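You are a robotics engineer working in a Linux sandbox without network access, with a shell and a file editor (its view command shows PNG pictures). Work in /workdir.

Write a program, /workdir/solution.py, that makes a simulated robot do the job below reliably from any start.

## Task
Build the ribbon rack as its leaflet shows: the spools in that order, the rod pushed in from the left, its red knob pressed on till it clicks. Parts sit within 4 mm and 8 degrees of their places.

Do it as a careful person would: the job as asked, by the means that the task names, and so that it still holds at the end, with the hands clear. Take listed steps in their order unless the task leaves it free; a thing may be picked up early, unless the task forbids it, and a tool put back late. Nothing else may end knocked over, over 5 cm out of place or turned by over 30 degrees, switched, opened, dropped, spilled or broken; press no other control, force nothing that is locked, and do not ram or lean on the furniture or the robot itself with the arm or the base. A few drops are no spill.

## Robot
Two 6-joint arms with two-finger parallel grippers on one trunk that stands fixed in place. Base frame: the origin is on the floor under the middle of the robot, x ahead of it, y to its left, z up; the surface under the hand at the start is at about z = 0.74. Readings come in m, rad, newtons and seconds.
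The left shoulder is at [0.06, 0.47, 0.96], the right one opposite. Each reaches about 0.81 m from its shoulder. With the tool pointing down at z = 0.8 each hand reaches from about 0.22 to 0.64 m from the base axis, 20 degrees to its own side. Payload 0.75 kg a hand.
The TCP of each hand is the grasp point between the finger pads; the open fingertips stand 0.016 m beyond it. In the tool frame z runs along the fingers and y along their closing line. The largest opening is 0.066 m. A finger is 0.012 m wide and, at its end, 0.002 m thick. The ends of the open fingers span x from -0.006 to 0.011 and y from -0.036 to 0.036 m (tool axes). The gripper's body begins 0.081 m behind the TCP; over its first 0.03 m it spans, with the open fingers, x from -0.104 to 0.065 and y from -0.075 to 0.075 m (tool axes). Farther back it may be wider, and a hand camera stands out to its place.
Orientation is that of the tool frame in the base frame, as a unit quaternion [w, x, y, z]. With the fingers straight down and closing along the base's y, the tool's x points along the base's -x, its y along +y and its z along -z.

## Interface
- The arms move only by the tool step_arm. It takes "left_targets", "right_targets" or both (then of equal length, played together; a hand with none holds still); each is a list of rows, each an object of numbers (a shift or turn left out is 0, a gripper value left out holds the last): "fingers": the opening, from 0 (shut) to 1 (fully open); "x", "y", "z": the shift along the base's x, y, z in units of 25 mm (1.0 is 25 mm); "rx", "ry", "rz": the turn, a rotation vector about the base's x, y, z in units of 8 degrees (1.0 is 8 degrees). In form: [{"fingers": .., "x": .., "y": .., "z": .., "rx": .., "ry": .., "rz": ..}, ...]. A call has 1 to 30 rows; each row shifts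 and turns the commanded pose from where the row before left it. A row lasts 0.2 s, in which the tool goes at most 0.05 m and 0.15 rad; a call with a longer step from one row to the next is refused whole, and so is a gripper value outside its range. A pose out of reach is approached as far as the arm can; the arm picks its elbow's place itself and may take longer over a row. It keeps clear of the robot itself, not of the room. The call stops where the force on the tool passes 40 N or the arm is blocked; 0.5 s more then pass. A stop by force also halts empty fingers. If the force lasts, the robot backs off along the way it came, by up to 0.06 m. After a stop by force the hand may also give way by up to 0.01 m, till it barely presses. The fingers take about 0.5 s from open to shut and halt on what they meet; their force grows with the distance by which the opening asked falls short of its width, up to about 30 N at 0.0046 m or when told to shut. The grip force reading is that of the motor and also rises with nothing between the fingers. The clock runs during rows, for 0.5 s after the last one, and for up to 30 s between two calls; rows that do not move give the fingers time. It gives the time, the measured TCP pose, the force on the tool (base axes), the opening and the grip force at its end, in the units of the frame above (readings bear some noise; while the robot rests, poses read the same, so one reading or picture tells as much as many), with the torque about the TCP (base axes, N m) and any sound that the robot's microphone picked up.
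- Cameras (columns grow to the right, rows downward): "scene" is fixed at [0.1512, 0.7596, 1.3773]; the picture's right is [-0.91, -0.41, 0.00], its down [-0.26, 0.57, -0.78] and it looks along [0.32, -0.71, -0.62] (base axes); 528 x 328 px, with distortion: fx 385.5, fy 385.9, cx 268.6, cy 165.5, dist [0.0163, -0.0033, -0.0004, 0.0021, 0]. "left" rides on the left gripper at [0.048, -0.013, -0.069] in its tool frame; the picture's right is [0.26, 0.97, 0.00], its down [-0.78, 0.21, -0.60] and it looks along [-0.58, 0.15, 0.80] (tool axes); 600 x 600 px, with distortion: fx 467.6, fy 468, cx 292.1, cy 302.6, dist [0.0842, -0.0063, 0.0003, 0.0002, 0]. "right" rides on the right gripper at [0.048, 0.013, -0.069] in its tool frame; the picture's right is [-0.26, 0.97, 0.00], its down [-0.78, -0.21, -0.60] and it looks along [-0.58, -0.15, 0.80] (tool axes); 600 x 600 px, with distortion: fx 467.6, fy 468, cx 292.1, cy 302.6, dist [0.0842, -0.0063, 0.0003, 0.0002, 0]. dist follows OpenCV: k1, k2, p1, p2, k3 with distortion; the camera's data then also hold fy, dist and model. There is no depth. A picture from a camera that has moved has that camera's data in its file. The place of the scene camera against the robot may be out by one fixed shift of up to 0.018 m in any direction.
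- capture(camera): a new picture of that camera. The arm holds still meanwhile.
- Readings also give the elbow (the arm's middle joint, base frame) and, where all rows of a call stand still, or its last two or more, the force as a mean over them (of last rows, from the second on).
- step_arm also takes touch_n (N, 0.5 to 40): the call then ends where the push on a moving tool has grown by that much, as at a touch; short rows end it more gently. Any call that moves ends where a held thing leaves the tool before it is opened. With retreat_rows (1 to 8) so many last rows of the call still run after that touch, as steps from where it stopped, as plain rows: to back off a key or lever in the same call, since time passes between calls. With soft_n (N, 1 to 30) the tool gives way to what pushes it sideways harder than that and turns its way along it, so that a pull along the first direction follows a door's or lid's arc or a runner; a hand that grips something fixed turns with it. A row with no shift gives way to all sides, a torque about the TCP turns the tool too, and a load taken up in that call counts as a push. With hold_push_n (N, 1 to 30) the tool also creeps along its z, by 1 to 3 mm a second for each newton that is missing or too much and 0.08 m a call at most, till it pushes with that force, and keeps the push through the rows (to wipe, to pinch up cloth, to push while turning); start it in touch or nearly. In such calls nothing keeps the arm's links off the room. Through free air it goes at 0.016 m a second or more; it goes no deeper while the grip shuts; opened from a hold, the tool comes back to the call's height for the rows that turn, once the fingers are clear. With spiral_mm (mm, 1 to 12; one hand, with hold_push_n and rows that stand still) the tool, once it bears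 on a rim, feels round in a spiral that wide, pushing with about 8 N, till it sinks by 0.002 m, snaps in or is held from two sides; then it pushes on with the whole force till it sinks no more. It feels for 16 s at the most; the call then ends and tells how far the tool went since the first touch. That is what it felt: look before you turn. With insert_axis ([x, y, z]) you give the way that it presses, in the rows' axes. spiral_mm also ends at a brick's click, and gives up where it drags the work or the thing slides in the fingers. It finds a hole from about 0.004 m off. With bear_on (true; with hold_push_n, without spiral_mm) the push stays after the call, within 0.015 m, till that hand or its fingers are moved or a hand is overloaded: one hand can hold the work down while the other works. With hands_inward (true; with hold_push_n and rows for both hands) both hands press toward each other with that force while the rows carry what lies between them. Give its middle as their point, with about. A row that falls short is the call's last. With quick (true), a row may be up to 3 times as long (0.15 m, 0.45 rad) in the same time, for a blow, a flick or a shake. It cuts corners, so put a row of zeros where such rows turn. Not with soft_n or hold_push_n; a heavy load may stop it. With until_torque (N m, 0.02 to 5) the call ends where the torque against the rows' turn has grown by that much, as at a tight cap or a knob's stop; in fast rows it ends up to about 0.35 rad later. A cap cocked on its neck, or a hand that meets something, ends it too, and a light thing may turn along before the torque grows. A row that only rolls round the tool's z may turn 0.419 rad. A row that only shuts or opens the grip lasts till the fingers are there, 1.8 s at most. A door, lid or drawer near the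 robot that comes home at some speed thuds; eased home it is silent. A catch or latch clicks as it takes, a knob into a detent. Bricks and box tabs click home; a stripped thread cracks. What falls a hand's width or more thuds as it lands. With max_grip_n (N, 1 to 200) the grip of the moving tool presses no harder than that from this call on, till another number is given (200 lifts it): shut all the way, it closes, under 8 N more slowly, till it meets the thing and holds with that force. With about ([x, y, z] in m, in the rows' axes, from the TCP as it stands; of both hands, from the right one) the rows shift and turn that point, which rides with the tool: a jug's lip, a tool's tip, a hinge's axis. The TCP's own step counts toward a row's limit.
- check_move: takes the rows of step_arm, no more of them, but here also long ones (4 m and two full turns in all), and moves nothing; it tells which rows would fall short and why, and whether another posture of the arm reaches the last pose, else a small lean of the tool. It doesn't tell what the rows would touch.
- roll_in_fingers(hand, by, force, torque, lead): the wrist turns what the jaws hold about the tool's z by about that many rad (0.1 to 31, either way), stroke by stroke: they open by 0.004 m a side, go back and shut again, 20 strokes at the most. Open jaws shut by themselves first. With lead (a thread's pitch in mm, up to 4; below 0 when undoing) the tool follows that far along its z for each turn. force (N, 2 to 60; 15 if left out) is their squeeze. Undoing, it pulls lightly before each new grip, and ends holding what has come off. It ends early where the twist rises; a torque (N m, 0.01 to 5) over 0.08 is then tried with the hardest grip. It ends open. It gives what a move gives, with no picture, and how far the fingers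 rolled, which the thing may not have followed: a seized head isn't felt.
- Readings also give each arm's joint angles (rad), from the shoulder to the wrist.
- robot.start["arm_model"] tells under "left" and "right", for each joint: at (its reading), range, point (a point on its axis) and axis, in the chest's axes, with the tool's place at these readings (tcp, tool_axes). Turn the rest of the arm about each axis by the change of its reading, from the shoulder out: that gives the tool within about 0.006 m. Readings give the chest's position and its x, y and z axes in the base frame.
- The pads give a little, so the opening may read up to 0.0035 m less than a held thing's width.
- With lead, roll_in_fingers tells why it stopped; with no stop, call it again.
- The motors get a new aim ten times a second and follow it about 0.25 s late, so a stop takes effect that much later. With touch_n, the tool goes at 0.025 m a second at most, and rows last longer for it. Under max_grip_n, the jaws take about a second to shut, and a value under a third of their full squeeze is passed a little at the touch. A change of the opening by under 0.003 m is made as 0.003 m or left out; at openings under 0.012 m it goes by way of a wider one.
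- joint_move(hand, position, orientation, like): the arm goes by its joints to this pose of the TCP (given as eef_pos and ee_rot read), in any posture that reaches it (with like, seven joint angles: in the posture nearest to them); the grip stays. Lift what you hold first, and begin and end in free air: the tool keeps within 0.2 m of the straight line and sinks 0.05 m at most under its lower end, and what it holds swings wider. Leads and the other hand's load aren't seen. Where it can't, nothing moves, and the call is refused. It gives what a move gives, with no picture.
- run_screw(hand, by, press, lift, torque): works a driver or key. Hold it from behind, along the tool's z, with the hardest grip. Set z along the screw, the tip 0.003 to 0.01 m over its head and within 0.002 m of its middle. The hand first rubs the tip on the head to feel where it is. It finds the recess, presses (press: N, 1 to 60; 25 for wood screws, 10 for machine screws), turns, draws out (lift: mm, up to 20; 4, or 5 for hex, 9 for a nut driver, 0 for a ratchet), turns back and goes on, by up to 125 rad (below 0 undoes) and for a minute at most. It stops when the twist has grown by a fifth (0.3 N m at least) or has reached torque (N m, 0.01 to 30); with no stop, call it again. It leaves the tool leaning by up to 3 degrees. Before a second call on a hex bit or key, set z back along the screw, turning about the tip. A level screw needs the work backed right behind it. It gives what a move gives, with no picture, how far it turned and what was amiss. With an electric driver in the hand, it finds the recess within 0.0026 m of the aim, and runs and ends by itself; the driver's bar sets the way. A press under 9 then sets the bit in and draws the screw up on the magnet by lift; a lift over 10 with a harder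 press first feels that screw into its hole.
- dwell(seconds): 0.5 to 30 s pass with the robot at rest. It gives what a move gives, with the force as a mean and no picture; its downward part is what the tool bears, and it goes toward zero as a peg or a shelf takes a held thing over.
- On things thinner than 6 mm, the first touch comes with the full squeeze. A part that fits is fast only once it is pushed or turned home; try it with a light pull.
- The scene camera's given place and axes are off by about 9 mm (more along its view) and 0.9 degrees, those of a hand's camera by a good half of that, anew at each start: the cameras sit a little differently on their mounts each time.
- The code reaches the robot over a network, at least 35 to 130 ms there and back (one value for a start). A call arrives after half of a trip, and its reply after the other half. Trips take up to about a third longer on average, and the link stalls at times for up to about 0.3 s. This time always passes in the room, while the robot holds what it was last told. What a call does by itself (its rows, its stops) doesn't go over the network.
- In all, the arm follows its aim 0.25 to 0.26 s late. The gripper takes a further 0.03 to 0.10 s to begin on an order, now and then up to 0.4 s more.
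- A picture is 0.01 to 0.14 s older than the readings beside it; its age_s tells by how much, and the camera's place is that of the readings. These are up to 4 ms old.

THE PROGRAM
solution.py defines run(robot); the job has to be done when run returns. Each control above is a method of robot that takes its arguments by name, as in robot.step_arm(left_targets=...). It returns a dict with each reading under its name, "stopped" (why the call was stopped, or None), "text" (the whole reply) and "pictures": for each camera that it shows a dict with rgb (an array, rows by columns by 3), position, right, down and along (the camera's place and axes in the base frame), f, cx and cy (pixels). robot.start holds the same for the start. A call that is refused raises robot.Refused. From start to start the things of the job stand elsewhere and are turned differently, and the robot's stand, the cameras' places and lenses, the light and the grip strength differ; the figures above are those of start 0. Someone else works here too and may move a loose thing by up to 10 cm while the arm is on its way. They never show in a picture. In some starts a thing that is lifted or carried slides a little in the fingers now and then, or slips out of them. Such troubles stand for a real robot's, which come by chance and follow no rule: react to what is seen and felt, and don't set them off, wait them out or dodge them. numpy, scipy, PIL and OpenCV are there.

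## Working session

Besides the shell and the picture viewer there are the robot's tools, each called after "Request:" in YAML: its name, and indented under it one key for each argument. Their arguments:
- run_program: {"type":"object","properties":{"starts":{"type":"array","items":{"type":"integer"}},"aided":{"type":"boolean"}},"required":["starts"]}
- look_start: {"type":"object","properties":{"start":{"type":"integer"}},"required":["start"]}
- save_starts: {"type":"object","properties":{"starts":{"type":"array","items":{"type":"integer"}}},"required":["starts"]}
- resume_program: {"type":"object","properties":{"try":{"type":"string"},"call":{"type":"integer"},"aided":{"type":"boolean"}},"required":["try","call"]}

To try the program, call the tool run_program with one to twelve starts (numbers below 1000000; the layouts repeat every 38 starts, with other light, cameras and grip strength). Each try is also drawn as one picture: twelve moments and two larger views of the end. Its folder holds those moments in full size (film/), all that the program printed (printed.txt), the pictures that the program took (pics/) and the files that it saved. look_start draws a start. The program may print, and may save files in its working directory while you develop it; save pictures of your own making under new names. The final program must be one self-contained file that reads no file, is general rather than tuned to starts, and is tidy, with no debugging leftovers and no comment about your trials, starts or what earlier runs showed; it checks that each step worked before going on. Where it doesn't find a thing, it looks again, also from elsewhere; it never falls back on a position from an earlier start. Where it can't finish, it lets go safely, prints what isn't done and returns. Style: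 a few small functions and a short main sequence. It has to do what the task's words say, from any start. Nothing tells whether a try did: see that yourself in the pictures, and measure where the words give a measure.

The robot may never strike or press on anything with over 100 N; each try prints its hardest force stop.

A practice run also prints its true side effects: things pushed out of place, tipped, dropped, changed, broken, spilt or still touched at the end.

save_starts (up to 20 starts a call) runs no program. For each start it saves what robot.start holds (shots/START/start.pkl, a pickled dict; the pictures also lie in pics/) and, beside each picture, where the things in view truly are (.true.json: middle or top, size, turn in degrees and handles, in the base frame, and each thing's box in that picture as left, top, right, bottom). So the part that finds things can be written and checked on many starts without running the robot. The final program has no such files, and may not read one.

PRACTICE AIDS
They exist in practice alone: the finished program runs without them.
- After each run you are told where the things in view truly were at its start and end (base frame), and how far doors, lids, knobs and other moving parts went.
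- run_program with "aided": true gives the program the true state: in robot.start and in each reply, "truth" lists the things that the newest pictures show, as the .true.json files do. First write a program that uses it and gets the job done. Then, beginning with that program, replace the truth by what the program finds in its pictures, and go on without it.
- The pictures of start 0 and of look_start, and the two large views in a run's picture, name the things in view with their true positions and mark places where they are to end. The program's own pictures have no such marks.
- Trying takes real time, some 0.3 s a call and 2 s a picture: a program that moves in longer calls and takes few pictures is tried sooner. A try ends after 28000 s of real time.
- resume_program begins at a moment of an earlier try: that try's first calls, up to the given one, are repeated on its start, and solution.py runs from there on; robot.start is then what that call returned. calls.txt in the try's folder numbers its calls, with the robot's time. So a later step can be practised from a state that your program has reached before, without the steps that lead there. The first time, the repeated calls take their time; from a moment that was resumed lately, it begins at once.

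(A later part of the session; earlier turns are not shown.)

```bash
cd /workdir; cat src/f_bench.py src/g_plan.py
```

```text
# ---------------------------------------------------------------- the parts on the table

WORK_AREA = 0.48    # things farther than this from the base belong to other kits
# Where to look for a missing part: distance ahead, distance to either side of the base, and heading.
SWEEP = [(0.28, 0.05, 90), (0.42, 0.22, 0), (0.27, 0.25, 90), (0.57, 0.12, 0), (0.42, 0.04, 0), (0.42, 0.36, 0),
         (0.56, 0.28, 45)]


class Part(Frame):
    """A part rides on a hand while it is held and on the base once it is fitted."""

    def __init__(self, belief, name, kind, colour, place=None):
        super().__init__(belief)
        self.name, self.kind, self.colour, self.place = name, kind, colour, place
        self.holder, self.handled, self.missed, self.seated = None, False, False, False

    def loosen(self, spread):
        """A round part's roll about its own axis is left as it is."""
        keep = np.array([1, 1, 1, 1, self.kind.keeps != (0, 1, 0) and self.kind.keeps != (0, 2, 0), 1])
        super().loosen(spread * keep * keep[:, None])

    def stir(self, mm, degrees):
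        """Allows for the part having moved: between the fingers, in the rack or on the table."""
        if isinstance(self.parent, Arm):
            self.loosen(doubt(self.local, PAD, (mm, mm / 20, mm), (degrees / 10, degrees, degrees / 10)))
        elif self.parent:
            self.loosen(doubt(self.local, self.local, mm, degrees))
        else:
            self.loosen(doubt(self.local, pose(self.local[:3, 3]), (mm, mm, 0), (0, 0, degrees)))

    def middle(self):
        corners = self.kind.shape.corners
        return carry(self.pose, (corners.min(0) + corners.max(0))[None] / 2)[0]

    def rests(self):
        upright, *others = self.kind.rests
        if self.kind.nest and not self.handled:
            upright = shift(z=4) @ upright
        return [upright] + others * (self.handled or self.missed)

    def nested(self):
        return self.kind.nest and not self.handled and abs(self.local[2, 1]) < 0.5

    def suppose(self, T, mm, degrees):
        """Takes it that the part rests at T, give or take a slide and a turn."""
        self.local = T
        height, tilt = (1.5, 2.5) if self.nested() else (0.4, 0.3)
        self.reset(None, T, doubt(T, pose(T[:3, 3]), (mm, mm, height), (tilt, tilt, degrees)))
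        if self.nested():
            self.holder = T

    def forget(self):
        self.parent, self.local, self.seated = None, None, False
        if not self.handled:
            self.holder = None

    def height_over(self, T):
        """How many mm the part's higher end stands over where a pose has it."""
        miss = inv(T) @ self.pose
        return (miss[2, 3] + (miss[2, 1] * self.kind.shape.corners[:, 1]).max()) / MM

    def lies_at(self, T):
        miss = inv(T) @ self.pose
        return max(norm(miss[:2, 3]) / MM, self.height_over(T)) < 3.2 and self.kind.misturn(miss) < 7 * DEG


def levelled(T, rest):
    """The pose nearest to T that rests on the table in a given way."""
    R = T[:3, :3] @ rest[:3, :3].T
    return pose(T[:3, 3] * (1, 1, 0), spin('z', np.arctan2(R[1, 0] - R[0, 1], R[0, 0] + R[1, 1]))) @ rest


def heading_of(direction):
    return np.arctan2(direction[1], direction[0]) / DEG


def overlap(part, T, other, U):
    return other.kind.shape.holds(carry(inv(U) @ T, part.kind.shape.points), 8 * MM).mean() > 0.3


class Bench:
    """Both arms, the base and the parts, and the looking that keeps their poses up to date."""

    def __init__(self, robot):
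        self.robot, self.belief = robot, Belief(5 + len(STEPS))
        self.left, self.right = self.arms = [Arm(robot, self.belief, side) for side in SIDES]
        self.base = Part(self.belief, 'base', BASE, 'blue')
        self.parts = [Part(self.belief, *step) for step in STEPS]
        self.bare = np.zeros(GRID.shape[:2], bool)

    def known(self, but=None):
        return [part for part in [self.base] + self.parts if part is not but and part.local is not None
                and (part.parent is not self.base or self.base.local is not None)]

    def fitted(self):
        return [part for part in self.parts if part.parent is self.base]

    def active(self, but=None):
        return [arm for arm in self.arms if arm is not but and not arm.parked]

    def obstacles(self, but=None):
        holders = [(part.kind.nest, part.holder) for part in self.parts if part.holder is not None]
        return [(part.kind.shape, part.pose) for part in self.known(but)] + holders

    def fit(self, arm, view, shape, colour, guess, slopes, screens=()):
        """Fits a shape that is expected at a pose in the camera's frame; also gives the filter's update."""
        prior = slopes @ self.belief.spread @ slopes.T + doubt(guess, guess, 0.2, 0.15)
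        fit = Fit(view, shape, colour, guess, prior, [(other, inv(arm.camera.pose) @ T) for other, T in screens])
        step = between(guess, fit.pose)
        fit.surprise = step @ inv(prior) @ step
        if fit.surprise > 60:
            fit.match = fit.outline = 0
        return fit, lambda: self.belief.update(slopes, prior, step, fit.spread)

    def fit_fingers(self, arm, view):
        fit, update = self.fit(arm, view, finger_shape(arm.opening, -34), 'black', *arm.seen_by(arm.camera))
        if fit.outline > 0.3:
            update()

    def fit_part(self, arm, view, part):
        screens = self.obstacles(part) + [(arm.fingers(), arm.pose)]
        for other in self.active(but=arm):
            screens += [(other.fingers(), other.pose), (HAND_SHAPE, other.pose)]
        return self.fit(arm, view, part.kind.shape, part.colour, *part.seen_by(arm.camera), screens=screens)

    def observe(self, arm, view, part, least=0.55, loose=None):
        """Refines a part's pose from a view. Gives the fit, with a match of 0 if the view doesn't bear it out.

        If the view is better explained by a jolt to a loose thing (the part, or what it rides on), that is believed.
        """
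        fit, update = self.fit_part(arm, view, part)
        if loose and fit.share > 0.12 and fit.merit() < 0.75:
            spread = self.belief.spread.copy()
            loose.stir(6, 6)
            jolted = self.fit_part(arm, view, part)
            if jolted[0].match > least and jolted[0].merit() > fit.merit() + 0.15:
                fit, update = jolted
                print('   jolt', loose.name)
            else:
                self.belief.spread = spread
        if fit.match < least or fit.share < 0.12:
            fit.match = 0
            return fit
        update()
        if part.nested():
            part.holder = part.pose
        return fit

    def discover(self, arm, view, parts):
        """Looks for parts anywhere in a view. Where several guesses fit one patch, the best has it."""
        guesses, claimed = [], [(part, part.pose) for part in self.known() if part not in parts]
        for part in parts:
            riders = [other for other in self.parts if other.parent is part]
            for rest in part.rests():
                for T in candidates(view, arm.camera.pose, part, riders, rest):
                    part.suppose(T, 40, 30)
                    if self.base.local is not None and norm(part.middle() - self.base.middle()) > WORK_AREA:
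                        continue
                    fit = self.fit_part(arm, view, part)[0]
                    if min(fit.outline, fit.apart) > 0.6 and fit.share > 0.3:
                        guesses.append((fit, part, levelled(arm.camera.pose @ fit.pose, rest), 0.3 if riders else 0.5))
            part.forget()
        for fit, part, T, share in sorted(guesses, key=lambda guess: -guess[0].outline - guess[0].detail):
            if part.local is None and not any(other.colour == part.colour and overlap(part, T, other, U)
                                              for other, U in claimed):
                claimed.append((part, T))
                part.suppose(T, 40, 10)
                clear = fit.outline * fit.detail * fit.apart > part.kind.clarity * (0.8 if part.missed else 1)
                if not (clear and fit.share > share and self.observe(arm, view, part, 0.6).match):
                    part.forget()

    def scan(self, arm, view):
        """Refines what is known, looks for what is not, and notes where the table is bare.

        Rod and bar look alike: they serve as no landmarks, and while one is missing the other is judged anew.
        """
        for part in self.known():
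            loose = part.parent is None and part is not self.base
            rivals = [other for other in self.parts if other.colour == part.colour and other.kind is not part.kind]
            if loose and rivals:
                part.stir(3, 2)
            fit = self.observe(arm, view, part, loose=None if part.parent else part)
            if loose and fit.share > 0.6 and (not fit.match or any(other.local is None for other in rivals)):
                part.forget()
        for group in ([self.base], self.parts):
            self.discover(arm, view, [part for part in group if part.local is None])
        self.note_bare(arm, view)

    def note_bare(self, arm, view):
        self.bare |= view.from_above(view.shows('table'), arm.camera.pose, TABLE) > 0.9

    def use(self, arm):
        """Makes room for an arm to work."""
        for other in self.active(but=arm):
            other.park()

    def peer(self, arm, *args, **options):
        T = arm.vantage(*args, **options)
        self.use(arm)
        arm.travel(T)
        return arm.look()

    def nearer(self, point):
        """The empty hand to look at a point with; near the middle, the one that is out already."""
        return max(self.arms, key=lambda arm: (not arm.load, point[1] * arm.sign - 0.12 * arm.parked))

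    def search(self, wanted, points, distance=0.38):
        """Looks at one point after another till the wanted parts are found."""
        for x, y, heading in points:
            if all(part.local is not None for part in wanted):
                return
            point = np.array([x, y, TABLE])
            arm = self.nearer(point)
            with suppress(Trouble):
                self.scan(arm, self.peer(arm, point, distance, heading, either_way=True))

    def surroundings(self):
        y = 0.05 if self.base.local is None else self.base.pose[1, 3]
        return [(x, y + side * aside, heading) for x, aside, heading in SWEEP for side in (-1, 1)]

    def locate(self, part):
        """Finds a part afresh, in a view that is centred on it."""
        long = part.kind in (BAR, ROD)
        distance = 0.19 + part.kind.length / 2
        for attempt in range(4):
            self.search([part], self.surroundings())
            if part.local is None:
                part.missed = True
                break
            point, arm = part.middle(), self.nearer(part.middle())
            heading = heading_of(part.pose[:, 1]) if long else -20 * arm.sign
            view = self.peer(arm, point, distance, heading + (0, 0, 40, -40)[attempt], either_way=True)
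            for other in [self.base] + self.parts:
                if other.colour == part.colour and other.parent is None:
                    other.forget()
            self.scan(arm, view)
            if part.local is None:
                self.search([part], [(*point[:2], 0), (*point[:2], 90)])
            elif norm(part.middle() - point) < 0.055 and (part.kind is not KNOB or self.orient_knob(arm, part)):
                return
        raise Trouble(f'the {part.name} was not found')

    def orient_knob(self, arm, knob):
        """Looks at an end of the knob to tell which one has the hole."""
        view = self.peer(arm, knob.middle(), 0.2, heading_of(knob.pose[:, 1]), tilt=10, either_way=True)
        knob.forget()
        self.discover(arm, view, [knob])
        if knob.local is None:
            return False
        T = inv(arm.camera.pose) @ knob.pose
        facing = unit(inv(T)[:3, 3])[1]
        middle, rim = (sample(view.log[..., 0], view.pixels(carry(T, np.array(ring) * MM))).mean()
                       for ring in (lathe([(10 * np.sign(facing), radius)], 12) for radius in (1.5, 7.8)))
        if (middle < rim - 0.2) != (facing > 0):
            knob.suppose(knob.pose @ turn('z', 180), 3, 5)
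        return abs(facing) > 0.35

    def survey(self):
        """Calibrates both arms on their own fingers and on the base, and looks round."""
        for arm in self.arms:
            view = View(self.robot.start['pictures'][arm.side])
            self.fit_fingers(arm, view)
            self.scan(arm, view)
        self.search([self.base], [(0.45, y, 0) for y in (0.05, -0.1, 0.2, -0.25)])
        self.locate(self.base)
        for arm in sorted(self.arms, key=lambda arm: arm.parked):
            middle = self.base.middle()
            for offset, distance, heading in [((0, 0), 0.26, -70), ((-0.03, 0.22), 0.36, 0), ((-0.16, 0.08), 0.38, -75)]:
                with suppress(Trouble):
                    point = middle + (offset[0], offset[1] * arm.sign, 0)
                    self.scan(arm, self.peer(arm, point, distance, heading * arm.sign))


# ---------------------------------------------------------------- choosing arm, grip and where to set down

PLAY = 8 * MM            # how much wider than a part the fingers open round it
FINGERS = np.r_[finger_shape(0).corners, finger_shape(0).points[::9]]
BODY = MM * np.array(box(np.linspace(-104, 65, 5), np.linspace(-75, 75, 5), [-81]) + box((-104, 65), (-75, 75), [-111])
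                     + box((30, 72), (-35, 0, 35), [-55]))


def cells(points):
    index = np.clip(np.rint((points[..., :2] - GRID[0, 0]) / CELL).astype(int), 0, np.array(GRID.shape[:2]) - 1)
    return index[..., 0], index[..., 1]


def widened(image, mm):
    return cv2.dilate(np.float32(image), cv2.getStructuringElement(cv2.MORPH_ELLIPSE, (2 * round(mm * MM / CELL) + 1,) * 2))


class Relief:
    """The heights of all that a hand must keep off while it handles a part."""

    def __init__(self, bench, part, more=()):
        self.known = self.heights(bench.obstacles(part) + list(more))
        explained = widened(np.maximum(self.known, self.heights([(part.kind.shape, part.pose)])) > TABLE + MM, 35)
        strange = widened(-widened(bench.bare + explained > 0, 3), 6) == 0
        self.known[GRID[..., 0] < 0.181] = 0.85    # the robot's own platform
        self.wary = np.maximum(widened(self.known, 5), strange * (TABLE + 0.085))
        self.free = widened((self.known > TABLE + MM) | (widened(bench.bare, 3) == 0), 15) == 0

    @staticmethod
    def heights(things):
        heights = np.full(GRID.shape[:2], TABLE, np.float32)
        for corners in sorted((carry(T, solid) for shape, T in things for solid in shape.solids), key=lambda c: c[:, 2].max()):
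            paint(heights, [(corners[:, :2] - GRID[0, 0])[:, ::-1] / CELL], corners[:, 2].max())
        return heights

    def effort(self, arm, kind, places, allowed=True):
        """The cost of each of a kind's grips on a part at each of some places; infinite if it cannot be taken."""
        cost = np.full((len(places), len(kind.grips)), np.inf)
        usable = np.flatnonzero(allowed & ((places[0] @ kind.grips)[:, 2, 2] < -np.cos(52 * DEG)))
        T = places[:, None] @ kind.grips[usable]
        tilt, lean = np.arcsin(-T[..., 2, 0]) / DEG, np.arcsin(T[..., 2, 1]) / DEG
        value = arm.strain(T) + ((tilt - kind.tilt) / 25) ** 2 + (lean / 15) ** 2 + 1.5 * (kind.widths[usable] > 0.04)
        able = np.nonzero(np.isfinite(value))
        apart = (kind.widths[usable][able[1], None, None] + PLAY) / 2 * np.sign(FINGERS) * (0, 1, 0)
        points = np.concatenate([carry(T[able], FINGERS + apart), carry(T[able], BODY)], 1)
        touches, nears = ((points[..., 2] < heights[cells(points)]).any(1) for heights in (self.known, self.wary))
        value[able] += np.where(touches, np.inf, 2.0 * nears)
        cost[:, usable] = value
        return cost

    def spots(self, kind):
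        """Poses between the arms in which a part can be set down."""
        x, y, yaw = np.mgrid[250:480:30, -160:260:30, 0:360:15].reshape(3, -1)
        poses = pose(np.c_[x, y, 0 * x] * MM) @ turn('z', yaw) @ kind.rests[0]
        return poses[self.free[cells(carry(poses, kind.shape.points[::8]))].all(1)]


class Leg:
    """One arm's carrying of a part: to a spot on the table, or into the rack if there is no spot."""

    def __init__(self, cost, bench, part, arm, take, leave, spot=None):
        self.cost, self.base, self.part, self.arm, self.take, self.spot = cost, bench.base, part, arm, take, spot
        self.twin = part.kind.grips[leave] @ inv(part.kind.grips[take])

    def goal(self):
        return self.base.pose @ self.part.place if self.spot is None else self.spot

    def tool(self, x=0, y=0, z=0):
        """The tool's pose that brings the part to an offset from its goal, turned whichever way suits the grip."""
        return self.goal() @ shift(x, y, z) @ self.twin @ inv(self.part.local)

    def miss(self):
        """How far the part is off its goal, in mm along the goal's axes."""
        return between(self.goal(), self.part.pose)[:3] / MM


def shut_off(bench, part):
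    """Whether no hand could get at a part where it lies, once the parts before it are in the rack."""
    built = [(other.kind.shape, bench.base.pose @ other.place) for other in bench.parts[:bench.parts.index(part)]]
    relief = Relief(bench, part, built)
    return all(np.isinf(relief.effort(arm, part.kind, part.pose[None])).all() for arm in bench.arms)


def plan(bench, part, its_turn=True):
    """The next leg of the easiest way to get a part into the rack; before its turn, that ends on the table."""
    kind, relief, goal = part.kind, Relief(bench, part), bench.base.pose @ part.place
    take, fit, legs = {}, {}, []
    for arm in bench.arms:
        take[arm] = relief.effort(arm, kind, part.pose[None])[0]
        fit[arm] = relief.effort(arm, kind, goal[None], kind.final & (arm.side in kind.fitters))[0]
        fit[arm] += arm.strain(goal @ shift(*kind.entry) @ kind.grips) / 2
        costs = take[arm][:, None] + kind.unlike + fit[arm] + (0 if its_turn else np.inf)
        legs.append(Leg(costs.min(), bench, part, arm, *np.unravel_index(costs.argmin(), costs.shape)))
    spots = relief.spots(kind) if min(leg.cost for leg in legs) > 4 else []
    if len(spots):
        onward = np.inf
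        for arm in bench.arms:
            finish = (kind.unlike + fit[arm]).min(1)
            onward = np.minimum(onward, (relief.effort(arm, kind, spots, np.isfinite(finish)) + finish).min(1))
        for arm in bench.arms:
            fetch = take[arm][:, None] + kind.unlike
            costs = fetch.min(0) + relief.effort(arm, kind, spots, np.isfinite(fetch.min(0))) + onward[:, None] + 3
            spot, leave = np.unravel_index(costs.argmin(), costs.shape)
            legs.append(Leg(costs.min(), bench, part, arm, fetch[:, leave].argmin(), leave, spots[spot]))
    leg = min(legs, key=lambda leg: leg.cost)
    if leg.cost == np.inf:
        raise Trouble(f'no hand can get at the {part.name}')
    return leg


def plan_rest(bench, arm):
    """The leg that lays an arm's load on the table again."""
    part, relief = arm.load, Relief(bench, arm.load)
    spots = relief.spots(part.kind)
    costs = relief.effort(arm, part.kind, spots, part.kind.unlike[arm.hold] == 0) if len(spots) else np.array(np.inf)
    if costs.min() == np.inf:
        raise Trouble(f'there is no room to lay the {part.name} down')
    spot, leave = np.unravel_index(costs.argmin(), costs.shape)
    return Leg(costs.min(), bench, part, arm, arm.hold, leave, spots[spot])
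```

```bash
cd /workdir; cat src/h_act.py src/i_main.py; cat tmp/dev.py; cat tmp/sm.py
```

```text
# ---------------------------------------------------------------- handling

def follow_rack(bench, arm, view):
    """Updates the rack's pose from a view; tells whether any of it was seen where it is believed to be."""
    base, seen = bench.base, False
    for part in [part for part in bench.known() if base in (part, part.parent)]:
        part.stir(*((0.7, 0.3) if part is base else (0.2, 0.3)))
        seen |= bench.observe(arm, view, part, loose=None if seen else base).match > 0
    return seen


def sight(bench, arm, part, mm, degrees, least=0.45):
    """Takes a picture to check and refine where a resting part is."""
    view = arm.look()
    bench.note_bare(arm, view)
    follow_rack(bench, arm, view)
    part.stir(mm, degrees)
    if not bench.observe(arm, view, part, least, loose=part).match:
        raise Trouble(f'the {part.name} is not where it was expected')


def sight_load(bench, part):
    """Checks how a part sits in the hand: first with the other hand's camera, if that watches, then with its own.

    Tells whether the part and whether the rack showed.
    """
    part.stir(1, 1.5)
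    load = rack = False
    for arm in [arm for arm in bench.active() if not arm.load] + [part.parent]:
        view = arm.look()
        rack |= follow_rack(bench, arm, view)
        load |= bench.observe(arm, view, part, 0.45, loose=None if load else part).match > 0
    return load, rack


def grasp(bench, arm, part, index):
    """Closes a hand on a part, guided by two pictures on the way."""
    grip, width = part.kind.grips[index], part.kind.widths[index]
    arm.travel(part.pose @ grip @ shift(z=-75))
    sight(bench, arm, part, 5, 5)
    arm.glide(part.pose @ grip @ shift(z=-34), opening=width + PLAY)
    sight(bench, arm, part, 1, 1, least=0.35)
    arm.feed(part.pose @ grip, -arm.pose[:3, 2])
    if norm(between(part.pose @ grip, arm.pose)[:3]) > 6 * MM:
        raise Trouble(f'the fingers did not get round the {part.name}')
    arm.grip(0)
    print('   gripped', arm.opening, (between(part.pose @ grip, arm.pose) * ([1e3] * 3 + [57.3] * 3)).round(1))
    if not -0.004 < arm.opening - width < 0.002:
        raise Trouble(f'the {part.name} was not gripped')
    part.attach(arm)
    part.loosen(doubt(part.local, PAD, (0.5, 2, 0.7), (2, 1, 2)))
    part.tie(arm, inv(grip), doubt(part.local, PAD, (20, 0.3, 20), (1.5, 20, 1)))
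    arm.load, arm.hold, part.handled = part, index, True


def withdraw(arm):
    """Eases off, opens the fingers a little and draws them back."""
    arm.load = None
    arm.glide(arm.pose)
    arm.grip(arm.opening + PLAY)
    arm.glide(arm.pose @ shift(z=-30), speed=6)
    arm.glide(arm.pose @ shift(z=-45), opening=WIDEST)


def leave(bench, part):
    """Lets go of a part that is in its place in the rack."""
    arm = part.parent
    part.reset(bench.base, part.place, doubt(part.place, part.place, 1, 1.5))
    withdraw(arm)


def set_down(bench, leg):
    """Lowers the load onto the table."""
    arm, part = leg.arm, leg.part
    arm.travel(leg.tool(z=30))
    sight_load(bench, part)
    arm.glide(leg.tool(z=6))
    arm.glide(leg.tool(z=-2), speed=4, touching=True)
    print('   down', leg.miss().round(1))
    part.suppose(leg.spot, 3, 3)
    withdraw(arm)
    sight(bench, arm, part, 1, 1)


def pick_up(bench, leg):
    """Takes a part and lifts it; out of the rack, it is drawn the way that it went in."""
    arm, part, entry = leg.arm, leg.part, leg.part.kind.entry
    print('   leg', part.name, leg.arm.side, round(leg.cost, 1), leg.spot is not None)
    way = bench.base.pose[:3, :3] @ (entry + 12 * unit(entry)) if part.parent else (0, 0, 30)
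    bench.use(arm)
    grasp(bench, arm, part, leg.take)
    arm.glide(shift(*way) @ arm.pose, speed=8)


def fetch(bench, part):
    """Takes a part with the hand that is to fit it, by way of the table if that hand cannot reach it."""
    if part.parent is None:
        bench.locate(part)
    for _ in range(3):
        leg = plan(bench, part)
        pick_up(bench, leg)
        if leg.spot is None:
            return leg
        set_down(bench, leg)
    raise Trouble(f'the {part.name} could not be passed to the hand that fits it')


def fetch_early(bench):
    """Brings to the front the parts that the growing rack would shut off."""
    for part in bench.parts:
        if part.local is not None and shut_off(bench, part):
            bench.locate(part)
            if shut_off(bench, part):
                leg = plan(bench, part, its_turn=False)
                pick_up(bench, leg)
                set_down(bench, leg)


def watch(bench, leg, y=0):
    """Turns the idle hand's camera on the load's way, y mm left of its place."""
    arm = bench.right if leg.arm is bench.left else bench.left
    point = (leg.goal() @ shift(y=y, z=15))[:3, 3]
    arm.travel(arm.vantage(point, 0.34, -50 * arm.sign, tilt=15, shun=leg.arm.pose))


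def approach(bench, leg, aside=0, watched=0):
    """Carries the load till it hovers over its place, or so many mm left of it. A moved rack is looked for."""
    for _ in range(3):
        bench.use(leg.arm)
        leg.arm.travel(leg.arm.raised(leg.tool(y=aside)))
        watch(bench, leg, watched)
        load, rack = sight_load(bench, leg.part)
        if not load or leg.arm.strain(leg.tool()) == np.inf:
            raise Trouble(f'the {leg.part.name} has slipped in the fingers')
        if rack:
            return
        bench.locate(bench.base)
    raise Trouble('the rack is not where it was expected')


# ---------------------------------------------------------------- fitting

def put(bench, leg):
    """Lowers a plate, the bar or a spool into its place. Once inside it is not drawn out, lest it lift the rack."""
    arm, part, rim = leg.arm, leg.part, leg.part.kind.entry[2]
    approach(bench, leg)
    for _ in range(5):
        arm.glide(leg.tool(z=rim + 14), speed=10)
        sight_load(bench, part)
        for _ in range(2):
            arm.feed(leg.tool(z=-2), leg.goal()[:3, 2], rim + 2, part.local)
            sight_load(bench, part)
            height = part.height_over(leg.goal())
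            print('   down', leg.miss().round(1), round(height, 1))
            if not 3 < height < rim - 4:
                break
        if height < rim - 4:
            return leave(bench, part)
        print('on rim', part.name, leg.miss().round(1))
    arm.glide(leg.tool(z=rim + 14), speed=10)
    raise Trouble(f'the {part.name} does not go into its place')


def advance(bench, leg, out):
    """Pushes the rod on through one hole, till its head is so many mm out. A tip that catches shoves the rack."""
    for rise in (0.5, -1, 2):
        leg.arm.glide(leg.tool(y=out, z=rise), speed=5)
        bench.base.stir(2, 0.5)
        sight_load(bench, leg.part)
        print('   out', out, leg.miss().round(1), _err(bench.base))
        if leg.miss()[1] < out + 6:
            return
        print('rod caught', out, leg.miss().round(1))
        leg.arm.glide(leg.tool(y=out + 20), speed=5)
    raise Trouble('the rod catches on its way')


def thread(bench, leg):
    """Pushes the rod in from the left, hole by hole, while the other hand's camera watches."""
    arm, rod, entry = leg.arm, leg.part, ROD.entry[1]
    approach(bench, leg, entry + 32, watched=40)
    for gap, rise in [(32, 10), (18, 0)]:
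        arm.glide(leg.tool(y=entry + gap, z=rise))
        sight_load(bench, rod)
    arm.feed(leg.tool(y=entry - 4, z=0.5), leg.goal()[:3, 1], 6, rod.local @ shift(y=-201))
    print('   entry', (between(leg.goal(), rod.pose @ shift(y=-201)) * ([1e3] * 3 + [57.3] * 3)).round(1))
    try:
        for out in (180, 154):
            advance(bench, leg, out)
        watch(bench, leg, -80)
        for out in (118, 82, 46, 10, -1):
            advance(bench, leg, out)
    except Trouble:
        arm.glide(leg.tool(y=entry + 15), speed=6)
        raise
    leave(bench, rod)


def squeeze(bench, starts, force):
    """Both hands press toward each other along the rod with a force; gives how much nearer they have come."""
    def closed():
        return (starts[0] - starts[1] - bench.left.pose + bench.right.pose)[:3, 3] @ way

    way = bench.base.pose[:3, 1]
    rows = [arm.rows([arm.joints(pose(-arm.sign * way * closed() / 2) @ start) + arm.give(-arm.sign * way * force)])
            for arm, start in zip(bench.arms, starts)]
    left, right = (some + [{}] * (max(map(len, rows)) - len(some)) for some in rows)
    reply = bench.robot.step_arm(left_targets=left, right_targets=right)
    for arm in bench.arms:
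        arm.take_in(reply, touching=True)
    print('   squeeze', force, [((a.pose - s)[:3, 3] * 1e3).round(1) for a, s in zip(bench.arms, starts)], round(closed() * 1e3, 1), reply.get('heard'))
    if reply['stopped']:
        raise Trouble(f'the arms stopped: {reply["stopped"]}')
    return closed()


def click(bench):
    """Presses harder step by step till the knob is heard to click, then tries it with a light pull."""
    starts = [arm.pose for arm in bench.arms]
    for force in range(2, 27, 2):
        squeeze(bench, starts, force)
        if 'snap' in bench.right.heard or 'click' in bench.right.heard:
            eased_off, pulled, _ = (squeeze(bench, starts, force) for force in (0, -3, 0))
            return eased_off - pulled < 3 * MM
    squeeze(bench, starts, 0)
    return False


def press(bench, leg):
    """Presses the knob onto the rod's tip while the left hand holds the rod's head."""
    arm, knob, rod, entry = leg.arm, leg.part, bench.parts[-2], KNOB.entry[1]
    approach(bench, leg, entry - 35)
    arm.glide(leg.tool(y=entry - 35, z=8))
    grasp(bench, bench.left, rod, Relief(bench, rod).effort(bench.left, ROD, rod.pose[None], ROD.final).argmin())
    try:
        for rise in (0.8, 1.5, 0):
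            arm.glide(leg.tool(y=entry - 15), speed=6)
            sight_load(bench, knob)
            arm.heard = ''
            arm.feed(leg.tool(y=-3, z=rise), -leg.goal()[:3, 1], -entry - 3, knob.local)
            print('   on', leg.miss().round(1))
            if click(bench):
                return leave(bench, knob)
            print('no click')
        raise Trouble('the knob does not click')
    except Trouble:
        arm.glide(leg.tool(y=entry - 15), speed=6)
        raise
    finally:
        leave(bench, rod)


# ---------------------------------------------------------------- the job

def rack_views(bench):
    """Pictures of the rack: from where the hands are, then from other sides."""
    for arm in bench.active():
        yield arm, arm.look()
    for arm, aside, heading in [(None, 0, 0), (bench.left, 0.05, -60), (bench.right, -0.05, 60), (None, 0, -30)]:
        point = bench.base.middle() + (0, aside, 0)
        arm = arm or bench.nearer(point)
        yield arm, bench.peer(arm, point, 0.27, heading)


def verify(bench):
    """Looks at the rack till its newest part has been seen in its place, and no other out of it."""
    base, doubtful, seen = bench.base, bench.fitted(), set()
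    base.stir(2, 1)
    for arm, view in rack_views(bench):
        base.stir(0.7, 0.3)
        fit = bench.observe(arm, view, base, loose=base)
        if not fit.match:
            if fit.share > 0.3:
                bench.locate(base)
            continue
        for part in doubtful:
            part.stir(1, 1.5)
            fit = bench.observe(arm, view, part, loose=part)
            if fit.match:
                seen.add(part)
                print('   lies', part.name, (between(base.pose @ part.place, part.pose) * ([1e3] * 3 + [57.3] * 3)).round(1))
            if fit.match or fit.share > 0.5:
                part.seated = bool(fit.match) and part.lies_at(base.pose @ part.place)
        doubtful = [part for part in doubtful if not part.seated]
        if not doubtful:
            return
    for part in doubtful:
        print(f'The {part.name} does not sit in its place.')
        if part not in seen:
            part.forget()


def recover(bench):
    """After a failed step, lays down what a hand still holds and draws the fingers back."""
    for arm in bench.arms:
        with suppress(Trouble):
            arm.send([{}])
            if arm.load and arm.opening > arm.load.kind.widths[arm.hold] - 4 * MM:
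                bench.use(arm)
                set_down(bench, plan_rest(bench, arm))
        if arm.load:
            arm.load.forget()
        if arm.opening < WIDEST - 5 * MM:
            with suppress(Trouble):
                withdraw(arm)


def next_part(bench):
    """The first part in the leaflet's order that has to be fitted, and isn't pinned in the rack by another."""
    pins = {PLATE: {BAR, ROD}, BAR: set(), SPOOL: {ROD}, ROD: {KNOB}, KNOB: {KNOB}}
    fitted = {part.kind for part in bench.fitted()}
    return next((part for part in bench.parts if not (part.seated or part.parent and pins[part.kind] & fitted)), None)


def run(robot):
    bench = Bench(robot)
    for _ in range(len(STEPS) + 10):
        try:
            if bench.base.local is None:
                bench.survey()
            if bench.fitted():
                verify(bench)
            else:
                fetch_early(bench)
            part = next_part(bench)
            if part is None:
                break
            {ROD: thread, KNOB: press}.get(part.kind, put)(bench, fetch(bench, part))
        except (Trouble, robot.Refused) as trouble:
            print('Trouble:', trouble)
            recover(bench)
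    for arm in bench.arms:
        with suppress(Trouble):
            arm.park(aside=0.2)
    missing = [part.name for part in bench.parts if not part.seated]
    print('Not fitted: ' + ', '.join(missing) if missing else 'The rack is built.')


# ================================================================ development harness
import pickle, time, os
np.set_printoptions(precision=2, suppress=True, linewidth=220)
_LOG = []
_say = print
_TXT = []


def print(*a):
    _TXT.append(' '.join(map(str, a)))
    if os.environ.get('ECHO') or not _TXT[-1].startswith('   '):
        _say(*a)

_STATE = dict(n=0, clock=0, truth=[], t0=time.time())


class _Robot:
    def __init__(s, r):
        s.r, s.start, s.Refused = r, r.start, r.Refused
        _LOG.append(('start', {}, s.strip(r.start)))

    def strip(s, reply):
        out = {k: v for k, v in reply.items() if k != 'pictures'}
        out['pictures'] = {c: {**p, 'rgb': cv2.imencode('.png', p['rgb'])[1]} for c, p in reply.get('pictures', {}).items() if c != 'scene'}
        return out

    def __getattr__(s, name):
        def call(**kw):
            if _STATE['clock'] > globals().get('LIMIT', 1700):
                raise SystemError('dev time limit')
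            reply = getattr(s.r, name)(**kw)
            _LOG.append((name, kw, s.strip(reply)))
            _STATE['clock'] = reply.get('clock', _STATE['clock'])
            if reply.get('truth') is not None and name == 'capture':
                _STATE['truth'] = reply['truth']
            if reply.get('stopped') or 'out of reach' in reply['text'] or reply.get('heard'):
                print('!!', len(_LOG) - 1, name, reply.get('stopped'), [l for l in reply['text'].split('\n') if not l.startswith(('left', 'right', 'chest', 'clock'))])
            return reply
        return call


_CENTRE = {id(BASE): ((0, 0, 22), 'ribbon rack base'), id(PLATE): ((-18.5, 0, -12), 'end plate'), id(BAR): ((0, 0, 0), 'measuring bar'),
           id(SPOOL): ((0, 0, 0), 'ribbon spool'), id(ROD): ((0, -96, 0), 'ribbon rod'), id(KNOB): ((0, 0, 0), 'rod knob')}


def _err(part):
    if part.local is None:
        return ''
    c, name = _CENTRE[id(part.kind)]
    p = carry(part.pose, np.array([c]) * MM)[0]
    ts = [t for t in _STATE['truth'] if t['name'] == name]
    y = part.pose[:3, 1]
    out = 'at %s yaw %.1f' % ((p * 1e3).round(1), np.degrees(np.arctan2(y[1], y[0])))
    if ts:
        t = min(ts, key=lambda t: norm(t['centre'] - p))
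        out += ' ERR %s (yaw %s tilt %s)' % (((p - t['centre']) * 1e3).round(1), t['yaw'], t['tilt'])
    return out


def _draw(view):
    if not hasattr(view, 'im'):
        view.im = np.clip(view.rgb[..., ::-1] * (215 / np.percentile(view.rgb, 97)), 0, 255).astype(np.uint8).copy()
    return view.im


_view_init = View.__init__
_VIEWS = []


def _view(self, picture):
    _view_init(self, picture)
    self.n = len(_LOG) - 1
    self.tag = ''
    _flush()
    _VIEWS.append(self)


def _flush():
    while _VIEWS:
        v = _VIEWS.pop()
        im = _draw(v)[::-1, ::-1].copy()
        cv2.putText(im, f'{v.n} {v.tag}', (4, 18), 0, 0.55, (255, 255, 255), 1)
        cv2.imwrite(f'ov_{_STATE["n"]:03d}.jpg', im, [cv2.IMWRITE_JPEG_QUALITY, 88])
        _STATE['n'] += 1


View.__init__ = _view
_fit_init = Fit.__init__
_LAST = {}


def _fit(self, view, shape, colour, guess, spread, screens=()):
    t = time.time()
    _fit_init(self, view, shape, colour, guess, spread, screens)
    _LAST.update(fit=self, match=self.outline, guess=guess, dt=time.time() - t)
    self.m0, self.guess, self.args = self.match, guess, (view, shape, self.pose, screens)
    if colour == 'black':
        print('   fingers match %.2f' % self.match, between(guess, self.pose) * ([1e3] * 3 + [57.3] * 3))


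Fit.__init__ = _fit
_observe = Bench.observe


def _obs(self, arm, view, part, *a, **k):
    f = _observe(self, arm, view, part, *a, **k)
    if f.share:
        col = (0, 255, 0) if f.match > 0.65 else (0, 255, 255) if f.match else (0, 0, 255)
        for u in Edges(*f.args).pixels:
            cv2.circle(_draw(view), tuple(np.round(u * 8).astype(int)), 5, col, -1, cv2.LINE_AA, 3)
        view.tag += f'{part.name.split()[0]}:{f.m0:.2f} '
        print('   ov%d #%d %s %-16s %s m %.2f d %.2f sh %.2f su %.0f step %s %s' % (_STATE['n'], view.n, arm.side[0], part.name, 'ok' if f.match else 'NO', f.m0, f.detail, f.share, f.surprise,
              (between(f.guess, f.pose) * ([1e3] * 3 + [57.3] * 3)).round(1), _err(part)))
    return f


Bench.observe = _obs


def _trace(name, show=lambda *a, **k: ''):
    f = globals()[name]

    def g(*a, **k):
        print('   == %s #%d t=%.0f %s' % (name, len(_LOG) - 1, _STATE['clock'], show(*a, **k)))
        return f(*a, **k)
    globals()[name] = g


def _tilt(T):
    return 'tcp %s yaw %.0f tilt %.0f lean %.0f' % ((T[:3, 3] * 1e3).round(0), heading_of(-T[:3, 0]), -np.arcsin(T[2, 0]) / DEG, np.arcsin(T[2, 1]) / DEG)


_trace('grasp', lambda b, arm, part, i, *a: f'{arm.side} {part.name} w {part.kind.widths[i]} ' + _tilt(part.pose @ part.kind.grips[i]))
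_trace('verify')
_trace('recover')
for _n in ('put', 'set_down', 'thread', 'press'):
    if _n in globals():
        _trace(_n, lambda b, leg: f'{leg.arm.side} {leg.part.name} ' + _tilt(leg.tool()))
_run = run


def run(robot):
    try:
        _run(_Robot(robot))
    finally:
        _flush()
        open('log.txt', 'w').write('\n'.join(_TXT) + '\n')
        pickle.dump(_LOG, open('log.pkl', 'wb'))
        print('calls', len(_LOG), 'clock', _STATE['clock'], 'real', round(time.time() - _STATE['t0']), 'cpu', round(time.process_time()))


def _frames(b):
    return [b.left, b.right, b.left.camera, b.right.camera, b.base] + b.parts


def _dump(b):
    fs = _frames(b)
    state = [{k: (('frame', fs.index(v)) if isinstance(v, Frame) else v) for k, v in f.__dict__.items()
              if k not in ('belief', 'robot', 'kind', 'block', 'place')} for f in fs]
    pickle.dump(dict(frames=state, spread=b.belief.spread, bare=b.bare, start=_LOG[0][2], offset=_OFF[0]), open('ck_%03d.pkl' % (len(_LOG) - 1 + _OFF[0]), 'wb'))


def _restore(b):
    d = pickle.load(open(RESUME, 'rb'))
    fs = _frames(b)
    for f, s in zip(fs, d['frames']):
        f.__dict__.update({k: fs[v[1]] if isinstance(v, tuple) and v[:1] == ('frame',) else v for k, v in s.items()})
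    b.belief.spread[:], b.bare = d['spread'], d['bare']


_OFF = [0]
RESUME = globals().get('RESUME')
if RESUME:
    Bench.survey = _restore
    _OFF[0] = int(RESUME[-7:-4])
    _robot_init = _Robot.__init__

    def _ri(s, r):
        st = pickle.load(open(RESUME, 'rb'))['start']
        s.r, s.Refused = r, r.Refused
        s.start = {**st, 'pictures': {c: {**p, 'rgb': cv2.imdecode(p['rgb'], 1)} for c, p in st['pictures'].items()}}
        _LOG.append(('start', {}, st))
    _Robot.__init__ = _ri
_locate = Bench.locate


def _loc(b, part):
    print('   == locate #%d t=%.0f %s' % (len(_LOG) - 1, _STATE['clock'], part.name))
    _dump(b)
    return _locate(b, part)


Bench.locate = _loc
"""sm.py RUNS: condensed log of events"""
import sys,re
for run in sys.argv[1:]:
    print('#####',run); cur=''; last=''
    for l in open(run+'/log.txt'):
        l=l.rstrip()
        m=re.match(r'\s+== (\w+) #(\d+) t=\d+ ?(.*)',l)
        if m: cur=f'{m.group(1)} #{m.group(2)} {m.group(3)[:18]}'
        if re.match(r'\s+jolt',l): last=l.strip(); continue
        if last and re.match(r'\s+ov',l):
            st=[float(x) for x in re.search(r'step \[(.*?)\]',l).group(1).split()]
            if max(map(abs,st))>3.5: print('  ',cur,'|',last,'|',re.sub(r' +',' ',l.strip())[:100])
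            last=''
        if not l.startswith('   ') and not l.startswith(('calls','The rack is b')) and 'snap' not in l: print('  ',cur,'|',l[:100])
```

```bash
cd /workdir; python3 tmp/sm.py runs/026_start1057 runs/026_start1036 runs/026_start1052 runs/026_start1060 | cut -c1-200 | head -120
```

```text
##### runs/026_start1057
   grasp #229 right pink spool w | Trouble: the fingers did not get round the pink spool
   put #312 left pink spool tc | jolt base | ov68 #330 l base ok m 0.93 d 0.82 sh 0.23 su 1 step [-0.6 -4.7 -0.4 -0. 0. 0.2] at [540.8 37.7 762.3
   put #312 left pink spool tc | on rim pink spool [ 1.4  3.7 23.9]
   put #312 left pink spool tc | jolt base | ov69 #332 r base ok m 0.79 d 0.91 sh 0.76 su 1 step [ 0.9 4.8 0.1 0. 0. -0.2] at [541.6 42.5 762.3] 
   put #312 left pink spool tc | jolt base | ov70 #333 l base ok m 1.00 d 0.88 sh 0.26 su 1 step [-0.6 -5. -0. -0.1 -0. 0.1] at [541. 37.7 762.3]
   put #312 left pink spool tc | jolt base | ov71 #350 r base ok m 0.80 d 0.93 sh 0.74 su 1 step [ 0.6 4.8 0. -0. 0. -0.2] at [541.5 42.7 762.3] 
   put #312 left pink spool tc | jolt base | ov72 #351 l base ok m 1.00 d 0.90 sh 0.27 su 1 step [-0.8 -4.9 -0. -0.1 -0. 0.2] at [540.7 37.9 762.
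   put #312 left pink spool tc | on rim pink spool [-0.6 -0.9 20.7]
   put #312 left pink spool tc | jolt base | ov73 #353 r base ok m 0.82 d 0.92 sh 0.78 su 1 step [ 0.9 4.8 0. 0. 0. -0.2] at [541.5 42.8 762.3] y
   put #312 left pink spool tc | jolt base | ov74 #354 l base ok m 1.00 d 0.89 sh 0.20 su 1 step [-1. -4.8 -0.1 -0. 0. 0.1] at [540.6 38.1 762.3]
   put #312 left pink spool tc | jolt base | ov75 #375 r base ok m 0.80 d 0.92 sh 0.71 su 1 step [ 1.3 4.5 -0. -0. 0. -0.2] at [541.7 42.6 762.3]
   put #312 left pink spool tc | jolt base | ov78 #382 l base ok m 0.85 d 0.93 sh 0.28 su 1 step [-0.9 -4.6 0.3 -0.1 -0. 0.1] at [540.7 38.3 762.
   put #548 right purple spool | !! 564 step_arm stopped in row 1 (right hand): the held thing left the tool; the commanded pose is n
   put #548 right purple spool | Trouble: the right arm stopped: stopped in row 1 (right hand): the held thing left the tool; the com
   locate #571 purple spool | Trouble: the purple spool was not found
   locate #599 purple spool | Trouble: the purple spool was not found
   locate #618 purple spool | Trouble: the purple spool was not found
   locate #649 purple spool | Trouble: the purple spool was not found
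   locate #676 purple spool | Trouble: the purple spool was not found
   locate #705 purple spool | Trouble: the purple spool was not found
   locate #724 purple spool | Trouble: no hand can get at the purple spool
   locate #741 purple spool | Trouble: the purple spool was not found
   locate #770 purple spool | Trouble: the purple spool was not found
   locate #789 purple spool | Trouble: the purple spool was not found
   locate #808 purple spool | Trouble: the purple spool was not found
   recover #856  | Not fitted: purple spool, rod, knob
##### runs/026_start1036
   locate #364 teal spool | jolt purple spool | ov72 #367 r purple spool ok m 0.96 d 0.81 sh 0.83 su 2 step [-2.2 6.7 0.9 0. 0.1 -1.4] at [ 514.3 -2
   verify #658  | The knob does not sit in its place.
   locate #671 knob | Trouble: the knob was not found
   locate #794 knob | Trouble: the knob was not found
##### runs/026_start1052
   set_down #40 right left end pla | jolt left end plate | ov12 #42 r left end plate ok m 0.76 d 0.54 sh 0.54 su 5 step [ 3.2 0.7 6.5 2. -0.6 0. ] at [280.6 7.
   grasp #686 left rod w 0.022 t | jolt knob | ov139 #707 r knob ok m 0.56 d 0.69 sh 0.83 su 5 step [ 0.9 -4.8 1.1 -5.4 0. -0.1] at [504.3 -42.6 78
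   grasp #686 left rod w 0.022 t | !! 736 step_arm stopped in row 1 (left hand): the arm was blocked; the commanded pose is now the mea
   grasp #686 left rod w 0.022 t | Trouble: the arms stopped: stopped in row 1 (left hand): the arm was blocked; the commanded pose is 
   grasp #785 left rod w 0.022 t | jolt knob | ov151 #808 r knob ok m 0.58 d 0.73 sh 0.82 su 6 step [ 0.9 -5. 1.3 -6.5 0. -0.9] at [505.1 -41.7 788
   grasp #785 left rod w 0.022 t | !! 836 step_arm stopped in row 1 (left hand): the arm was blocked; the commanded pose is now the mea
   grasp #785 left rod w 0.022 t | Trouble: the arms stopped: stopped in row 1 (left hand): the arm was blocked; the commanded pose is 
   locate #854 knob | Trouble: the knob was not found
   locate #874 knob | Trouble: the knob was not found
   locate #893 knob | Trouble: the knob was not found
   locate #912 knob | Trouble: the knob was not found
   grasp #1003 left rod w 0.022 t | !! 1052 step_arm stopped in row 1 (left hand): the arm was blocked; the commanded pose is now the me
   grasp #1003 left rod w 0.022 t | Trouble: the arms stopped: stopped in row 1 (left hand): the arm was blocked; the commanded pose is 
   press #1128 right knob tcp [51 | jolt knob | ov221 #1131 l knob ok m 0.78 d 0.83 sh 0.74 su 2 step [-2.4 -1.1 -5. 5.2 0.1 0.1] at [507.6 -56.5 85
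##### runs/026_start1060
   locate #0 base | jolt pink spool | ov5 #9 l pink spool ok m 0.96 d 0.81 sh 0.51 su 1 step [-0.3 -1.5 0.1 -0.1 -0. -4. ] at [578.7 -31.4
   put #105 left left end plat | jolt left end plate | ov21 #108 r left end plate ok m 0.99 d 0.85 sh 0.87 su 4 step [ 0.4 0.2 -13.7 0.1 3.4 0.1] at [437.5
   put #163 left right end pla | on rim right end plate [-0.1  0.7 12.1]
   put #163 left right end pla | on rim right end plate [ 1.3  0.6 29.7]
   put #163 left right end pla | on rim right end plate [ 0.   2.2 14.2]
   locate #306 pink spool | Trouble: no hand can get at the pink spool
   grasp #732 left rod w 0.022 t | !! 780 step_arm stopped in row 1 (left hand): the arm was blocked; the commanded pose is now the mea
   grasp #732 left rod w 0.022 t | Trouble: the arms stopped: stopped in row 1 (left hand): the arm was blocked; the commanded pose is 
```

```bash
cd /workdir; for r in 1052 1060; do echo "#### $r"; grep -E "squeeze|!!|   on |Trouble" runs/026_start$r/log.txt | cut -c1-260 | head -45; done
```

```text
#### 1052
   on [ 1.5 -7.3  1.3]
   squeeze 2 [array([1. , 0.2, 0.3]), array([-0.7,  1.2,  1.3])] 1.0 None
   squeeze 4 [array([0.7, 0.1, 0.3]), array([-0.5,  1.2,  1.6])] 1.1 None
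   squeeze 6 [array([ 1.6, -0.1,  1. ]), array([0. , 1.6, 2.4])] 1.6 None
   squeeze 8 [array([ 2. , -0.1,  1.2]), array([0.2, 1.8, 2.8])] 1.8 None
   squeeze 10 [array([ 2.7, -0.2,  1.7]), array([1.3, 2.1, 4.1])] 2.2 None
   squeeze 12 [array([ 2.9, -0.1,  1.8]), array([1.3, 2.2, 4.4])] 2.2 None
   squeeze 14 [array([ 3. , -0.1,  2. ]), array([1.6, 2.5, 4.7])] 2.5 None
   squeeze 16 [array([ 3. , -0.1,  2.2]), array([1.6, 2.5, 4.8])] 2.5 None
   squeeze 18 [array([ 3.4, -0.1,  2.1]), array([1.6, 2.6, 5. ])] 2.6 None
   squeeze 20 [array([ 3.6, -0.1,  2.3]), array([1.8, 2.8, 5.2])] 2.8 None
!! 736 step_arm stopped in row 1 (left hand): the arm was blocked; the commanded pose is now the measured one ['stops so far: 1', 'stopped in row 1 (left hand): the arm was blocked; the commanded pose is now the measured one']
   squeeze 22 [array([ 3. , -1. ,  2.9]), array([1.1, 2.4, 4.6])] 3.4 None
Trouble: the arms stopped: stopped in row 1 (left hand): the arm was blocked; the commanded pose is now the measured one
   on [  1.5 -11.    0.6]
   squeeze 2 [array([ 0.4,  0. , -0.2]), array([-0.2, -0.4,  0.4])] -0.5 None
   squeeze 4 [array([0.6, 0. , 0. ]), array([ 0.3, -0.3,  0.3])] -0.4 None
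   squeeze 6 [array([0.7, 0.4, 0.2]), array([ 0.8, -0.1,  0.7])] -0.5 None
   squeeze 8 [array([0.9, 0.5, 0.4]), array([0.9, 0.2, 1. ])] -0.4 None
   squeeze 10 [array([1.4, 0.6, 0.5]), array([ 1.2, -0. ,  1.6])] -0.6 None
   squeeze 12 [array([1.5, 0.6, 0.7]), array([1. , 0.1, 2. ])] -0.5 None
   squeeze 14 [array([2. , 0.5, 0.8]), array([1.2, 0.2, 2.1])] -0.3 None
   squeeze 16 [array([2.3, 0.5, 1. ]), array([1.7, 0.4, 2.4])] -0.0 None
   squeeze 18 [array([ 2.5, -0. ,  2. ]), array([1.2, 1.5, 3.1])] 1.5 None
   squeeze 20 [array([ 2.2, -3. ,  2.7]), array([-4.2,  8.1,  4. ])] 11.1 None
!! 836 step_arm stopped in row 1 (left hand): the arm was blocked; the commanded pose is now the measured one ['stops so far: 2', 'stopped in row 1 (left hand): the arm was blocked; the commanded pose is now the measured one']
   squeeze 22 [array([ 2.9, -2.9,  2.1]), array([-2.1,  7.9,  2.8])] 10.7 None
Trouble: the arms stopped: stopped in row 1 (left hand): the arm was blocked; the commanded pose is now the measured one
Trouble: the knob was not found
Trouble: the knob was not found
Trouble: the knob was not found
Trouble: the knob was not found
   on [  2.1 -10.8   1.1]
   squeeze 2 [array([ 0.4,  0. , -0.6]), array([ 0.9, -0.7,  1.4])] -0.7 None
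   squeeze 4 [array([ 0.7, -0.1, -0.6]), array([ 0.7, -0.5,  1.7])] -0.5 None
   squeeze 6 [array([ 0.5,  0. , -0.4]), array([ 0.3, -0.4,  2.1])] -0.4 None
   squeeze 8 [array([ 1.5, -0.2, -0.2]), array([ 1.2, -0.4,  2.3])] -0.3 None
   squeeze 10 [array([ 1.6, -0. , -0.1]), array([ 1.7, -0.5,  2.6])] -0.4 None
   squeeze 12 [array([ 1.6, -0.1,  0. ]), array([ 1.9, -0.1,  3.3])] -0.0 None
   squeeze 14 [array([1.7, 0. , 0.2]), array([ 2.3, -0. ,  3.5])] -0.1 None
   squeeze 16 [array([1.8, 0.1, 0.3]), array([2.3, 0.1, 3.8])] -0.0 None
   squeeze 18 [array([1.7, 0.4, 0.4]), array([ 2.8, -0.2,  4.1])] -0.6 None
   squeeze 20 [array([1.9, 0.4, 0.6]), array([ 2.7, -0.1,  4.7])] -0.6 None
!! 1052 step_arm stopped in row 1 (left hand): the arm was blocked; the commanded pose is now the measured one ['stops so far: 3', 'stopped in row 1 (left hand): the arm was blocked; the commanded pose is now the measured one']
   squeeze 22 [array([1.4, 0.2, 0.7]), array([ 2.6, -0.7,  4. ])] -0.9 None
#### 1060
Trouble: no hand can get at the pink spool
   on [ 1.4 -7.8  1.3]
   squeeze 2 [array([ 0.5,  1.8, -0.8]), array([0.1, 0.1, 0.4])] -1.7 None
   squeeze 4 [array([ 1.4,  2. , -0.7]), array([-0.2,  0.4, -0.9])] -1.6 None
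   squeeze 6 [array([ 1.9,  1.9, -0.4]), array([ 0.3,  0.3, -0.4])] -1.6 None
   squeeze 8 [array([ 1.9,  2.2, -0. ]), array([ 0.8,  0.5, -0.4])] -1.8 None
   squeeze 10 [array([1.7, 2.5, 0.1]), array([ 0.8,  0.8, -0.6])] -1.8 None
   squeeze 12 [array([1.8, 2.6, 0.3]), array([ 0.9,  0.7, -0.3])] -1.9 None
   squeeze 14 [array([2.4, 2.3, 0.8]), array([ 1. ,  0.7, -0.2])] -1.6 None
   squeeze 16 [array([2.7, 2.3, 1.1]), array([ 1.2,  0.8, -0.1])] -1.5 None
   squeeze 18 [array([3.9, 2.5, 1.1]), array([1.3, 1.4, 0.6])] -1.1 None
   squeeze 20 [array([4.2, 2.6, 1.2]), array([2.3, 2. , 1.7])] -0.5 None
   squeeze 22 [array([4.3, 2.7, 1.3]), array([2.4, 2.1, 1.9])] -0.5 None
!! 780 step_arm stopped in row 1 (left hand): the arm was blocked; the commanded pose is now the measured one ['stops so far: 1', 'stopped in row 1 (left hand): the arm was blocked; the commanded pose is now the measured one']
   squeeze 24 [array([4.5, 1.9, 1.8]), array([2.5, 2. , 2.6])] 0.1 None
Trouble: the arms stopped: stopped in row 1 (left hand): the arm was blocked; the commanded pose is now the measured one
   on [-0.5 -0.8  2.9]
   squeeze 2 [array([ 1.7, -0.5, -0.5]), array([0.9, 1.1, 3.1])] 1.6 None
   squeeze 4 [array([ 1.5,  0.3, -0.9]), array([1.2, 1.9, 3.5])] 1.5 None
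   squeeze 6 [array([ 1.4,  0.4, -0.8]), array([1.3, 2. , 3.4])] 1.5 None
   squeeze 8 [array([ 1.5,  0.6, -0.8]), array([1.2, 2.1, 3.3])] 1.5 None
   squeeze 10 [array([ 1.1,  0.6, -0.7]), array([1.4, 2.1, 3.5])] 1.5 None
   squeeze 12 [array([ 1.2,  0.8, -0.6]), array([1.9, 2.5, 3.7])] 1.7 None
!! 880 step_arm None ['heard: snap', 'stops so far: 1']
   squeeze 14 [array([ 1.4,  1.1, -0.8]), array([2.9, 3.7, 5. ])] 2.5 snap
   squeeze 0 [array([ 0.2,  1.3, -0.7]), array([-1.2,  4. ,  2.2])] 2.7 None
   squeeze -3 [array([ 0.3,  1. , -0.9]), array([-0.8,  3.6, -0.7])] 2.6 None
   squeeze 0 [array([ 0.3,  1. , -0.9]), array([-0.7,  3.5, -0.5])] 2.5 None
```

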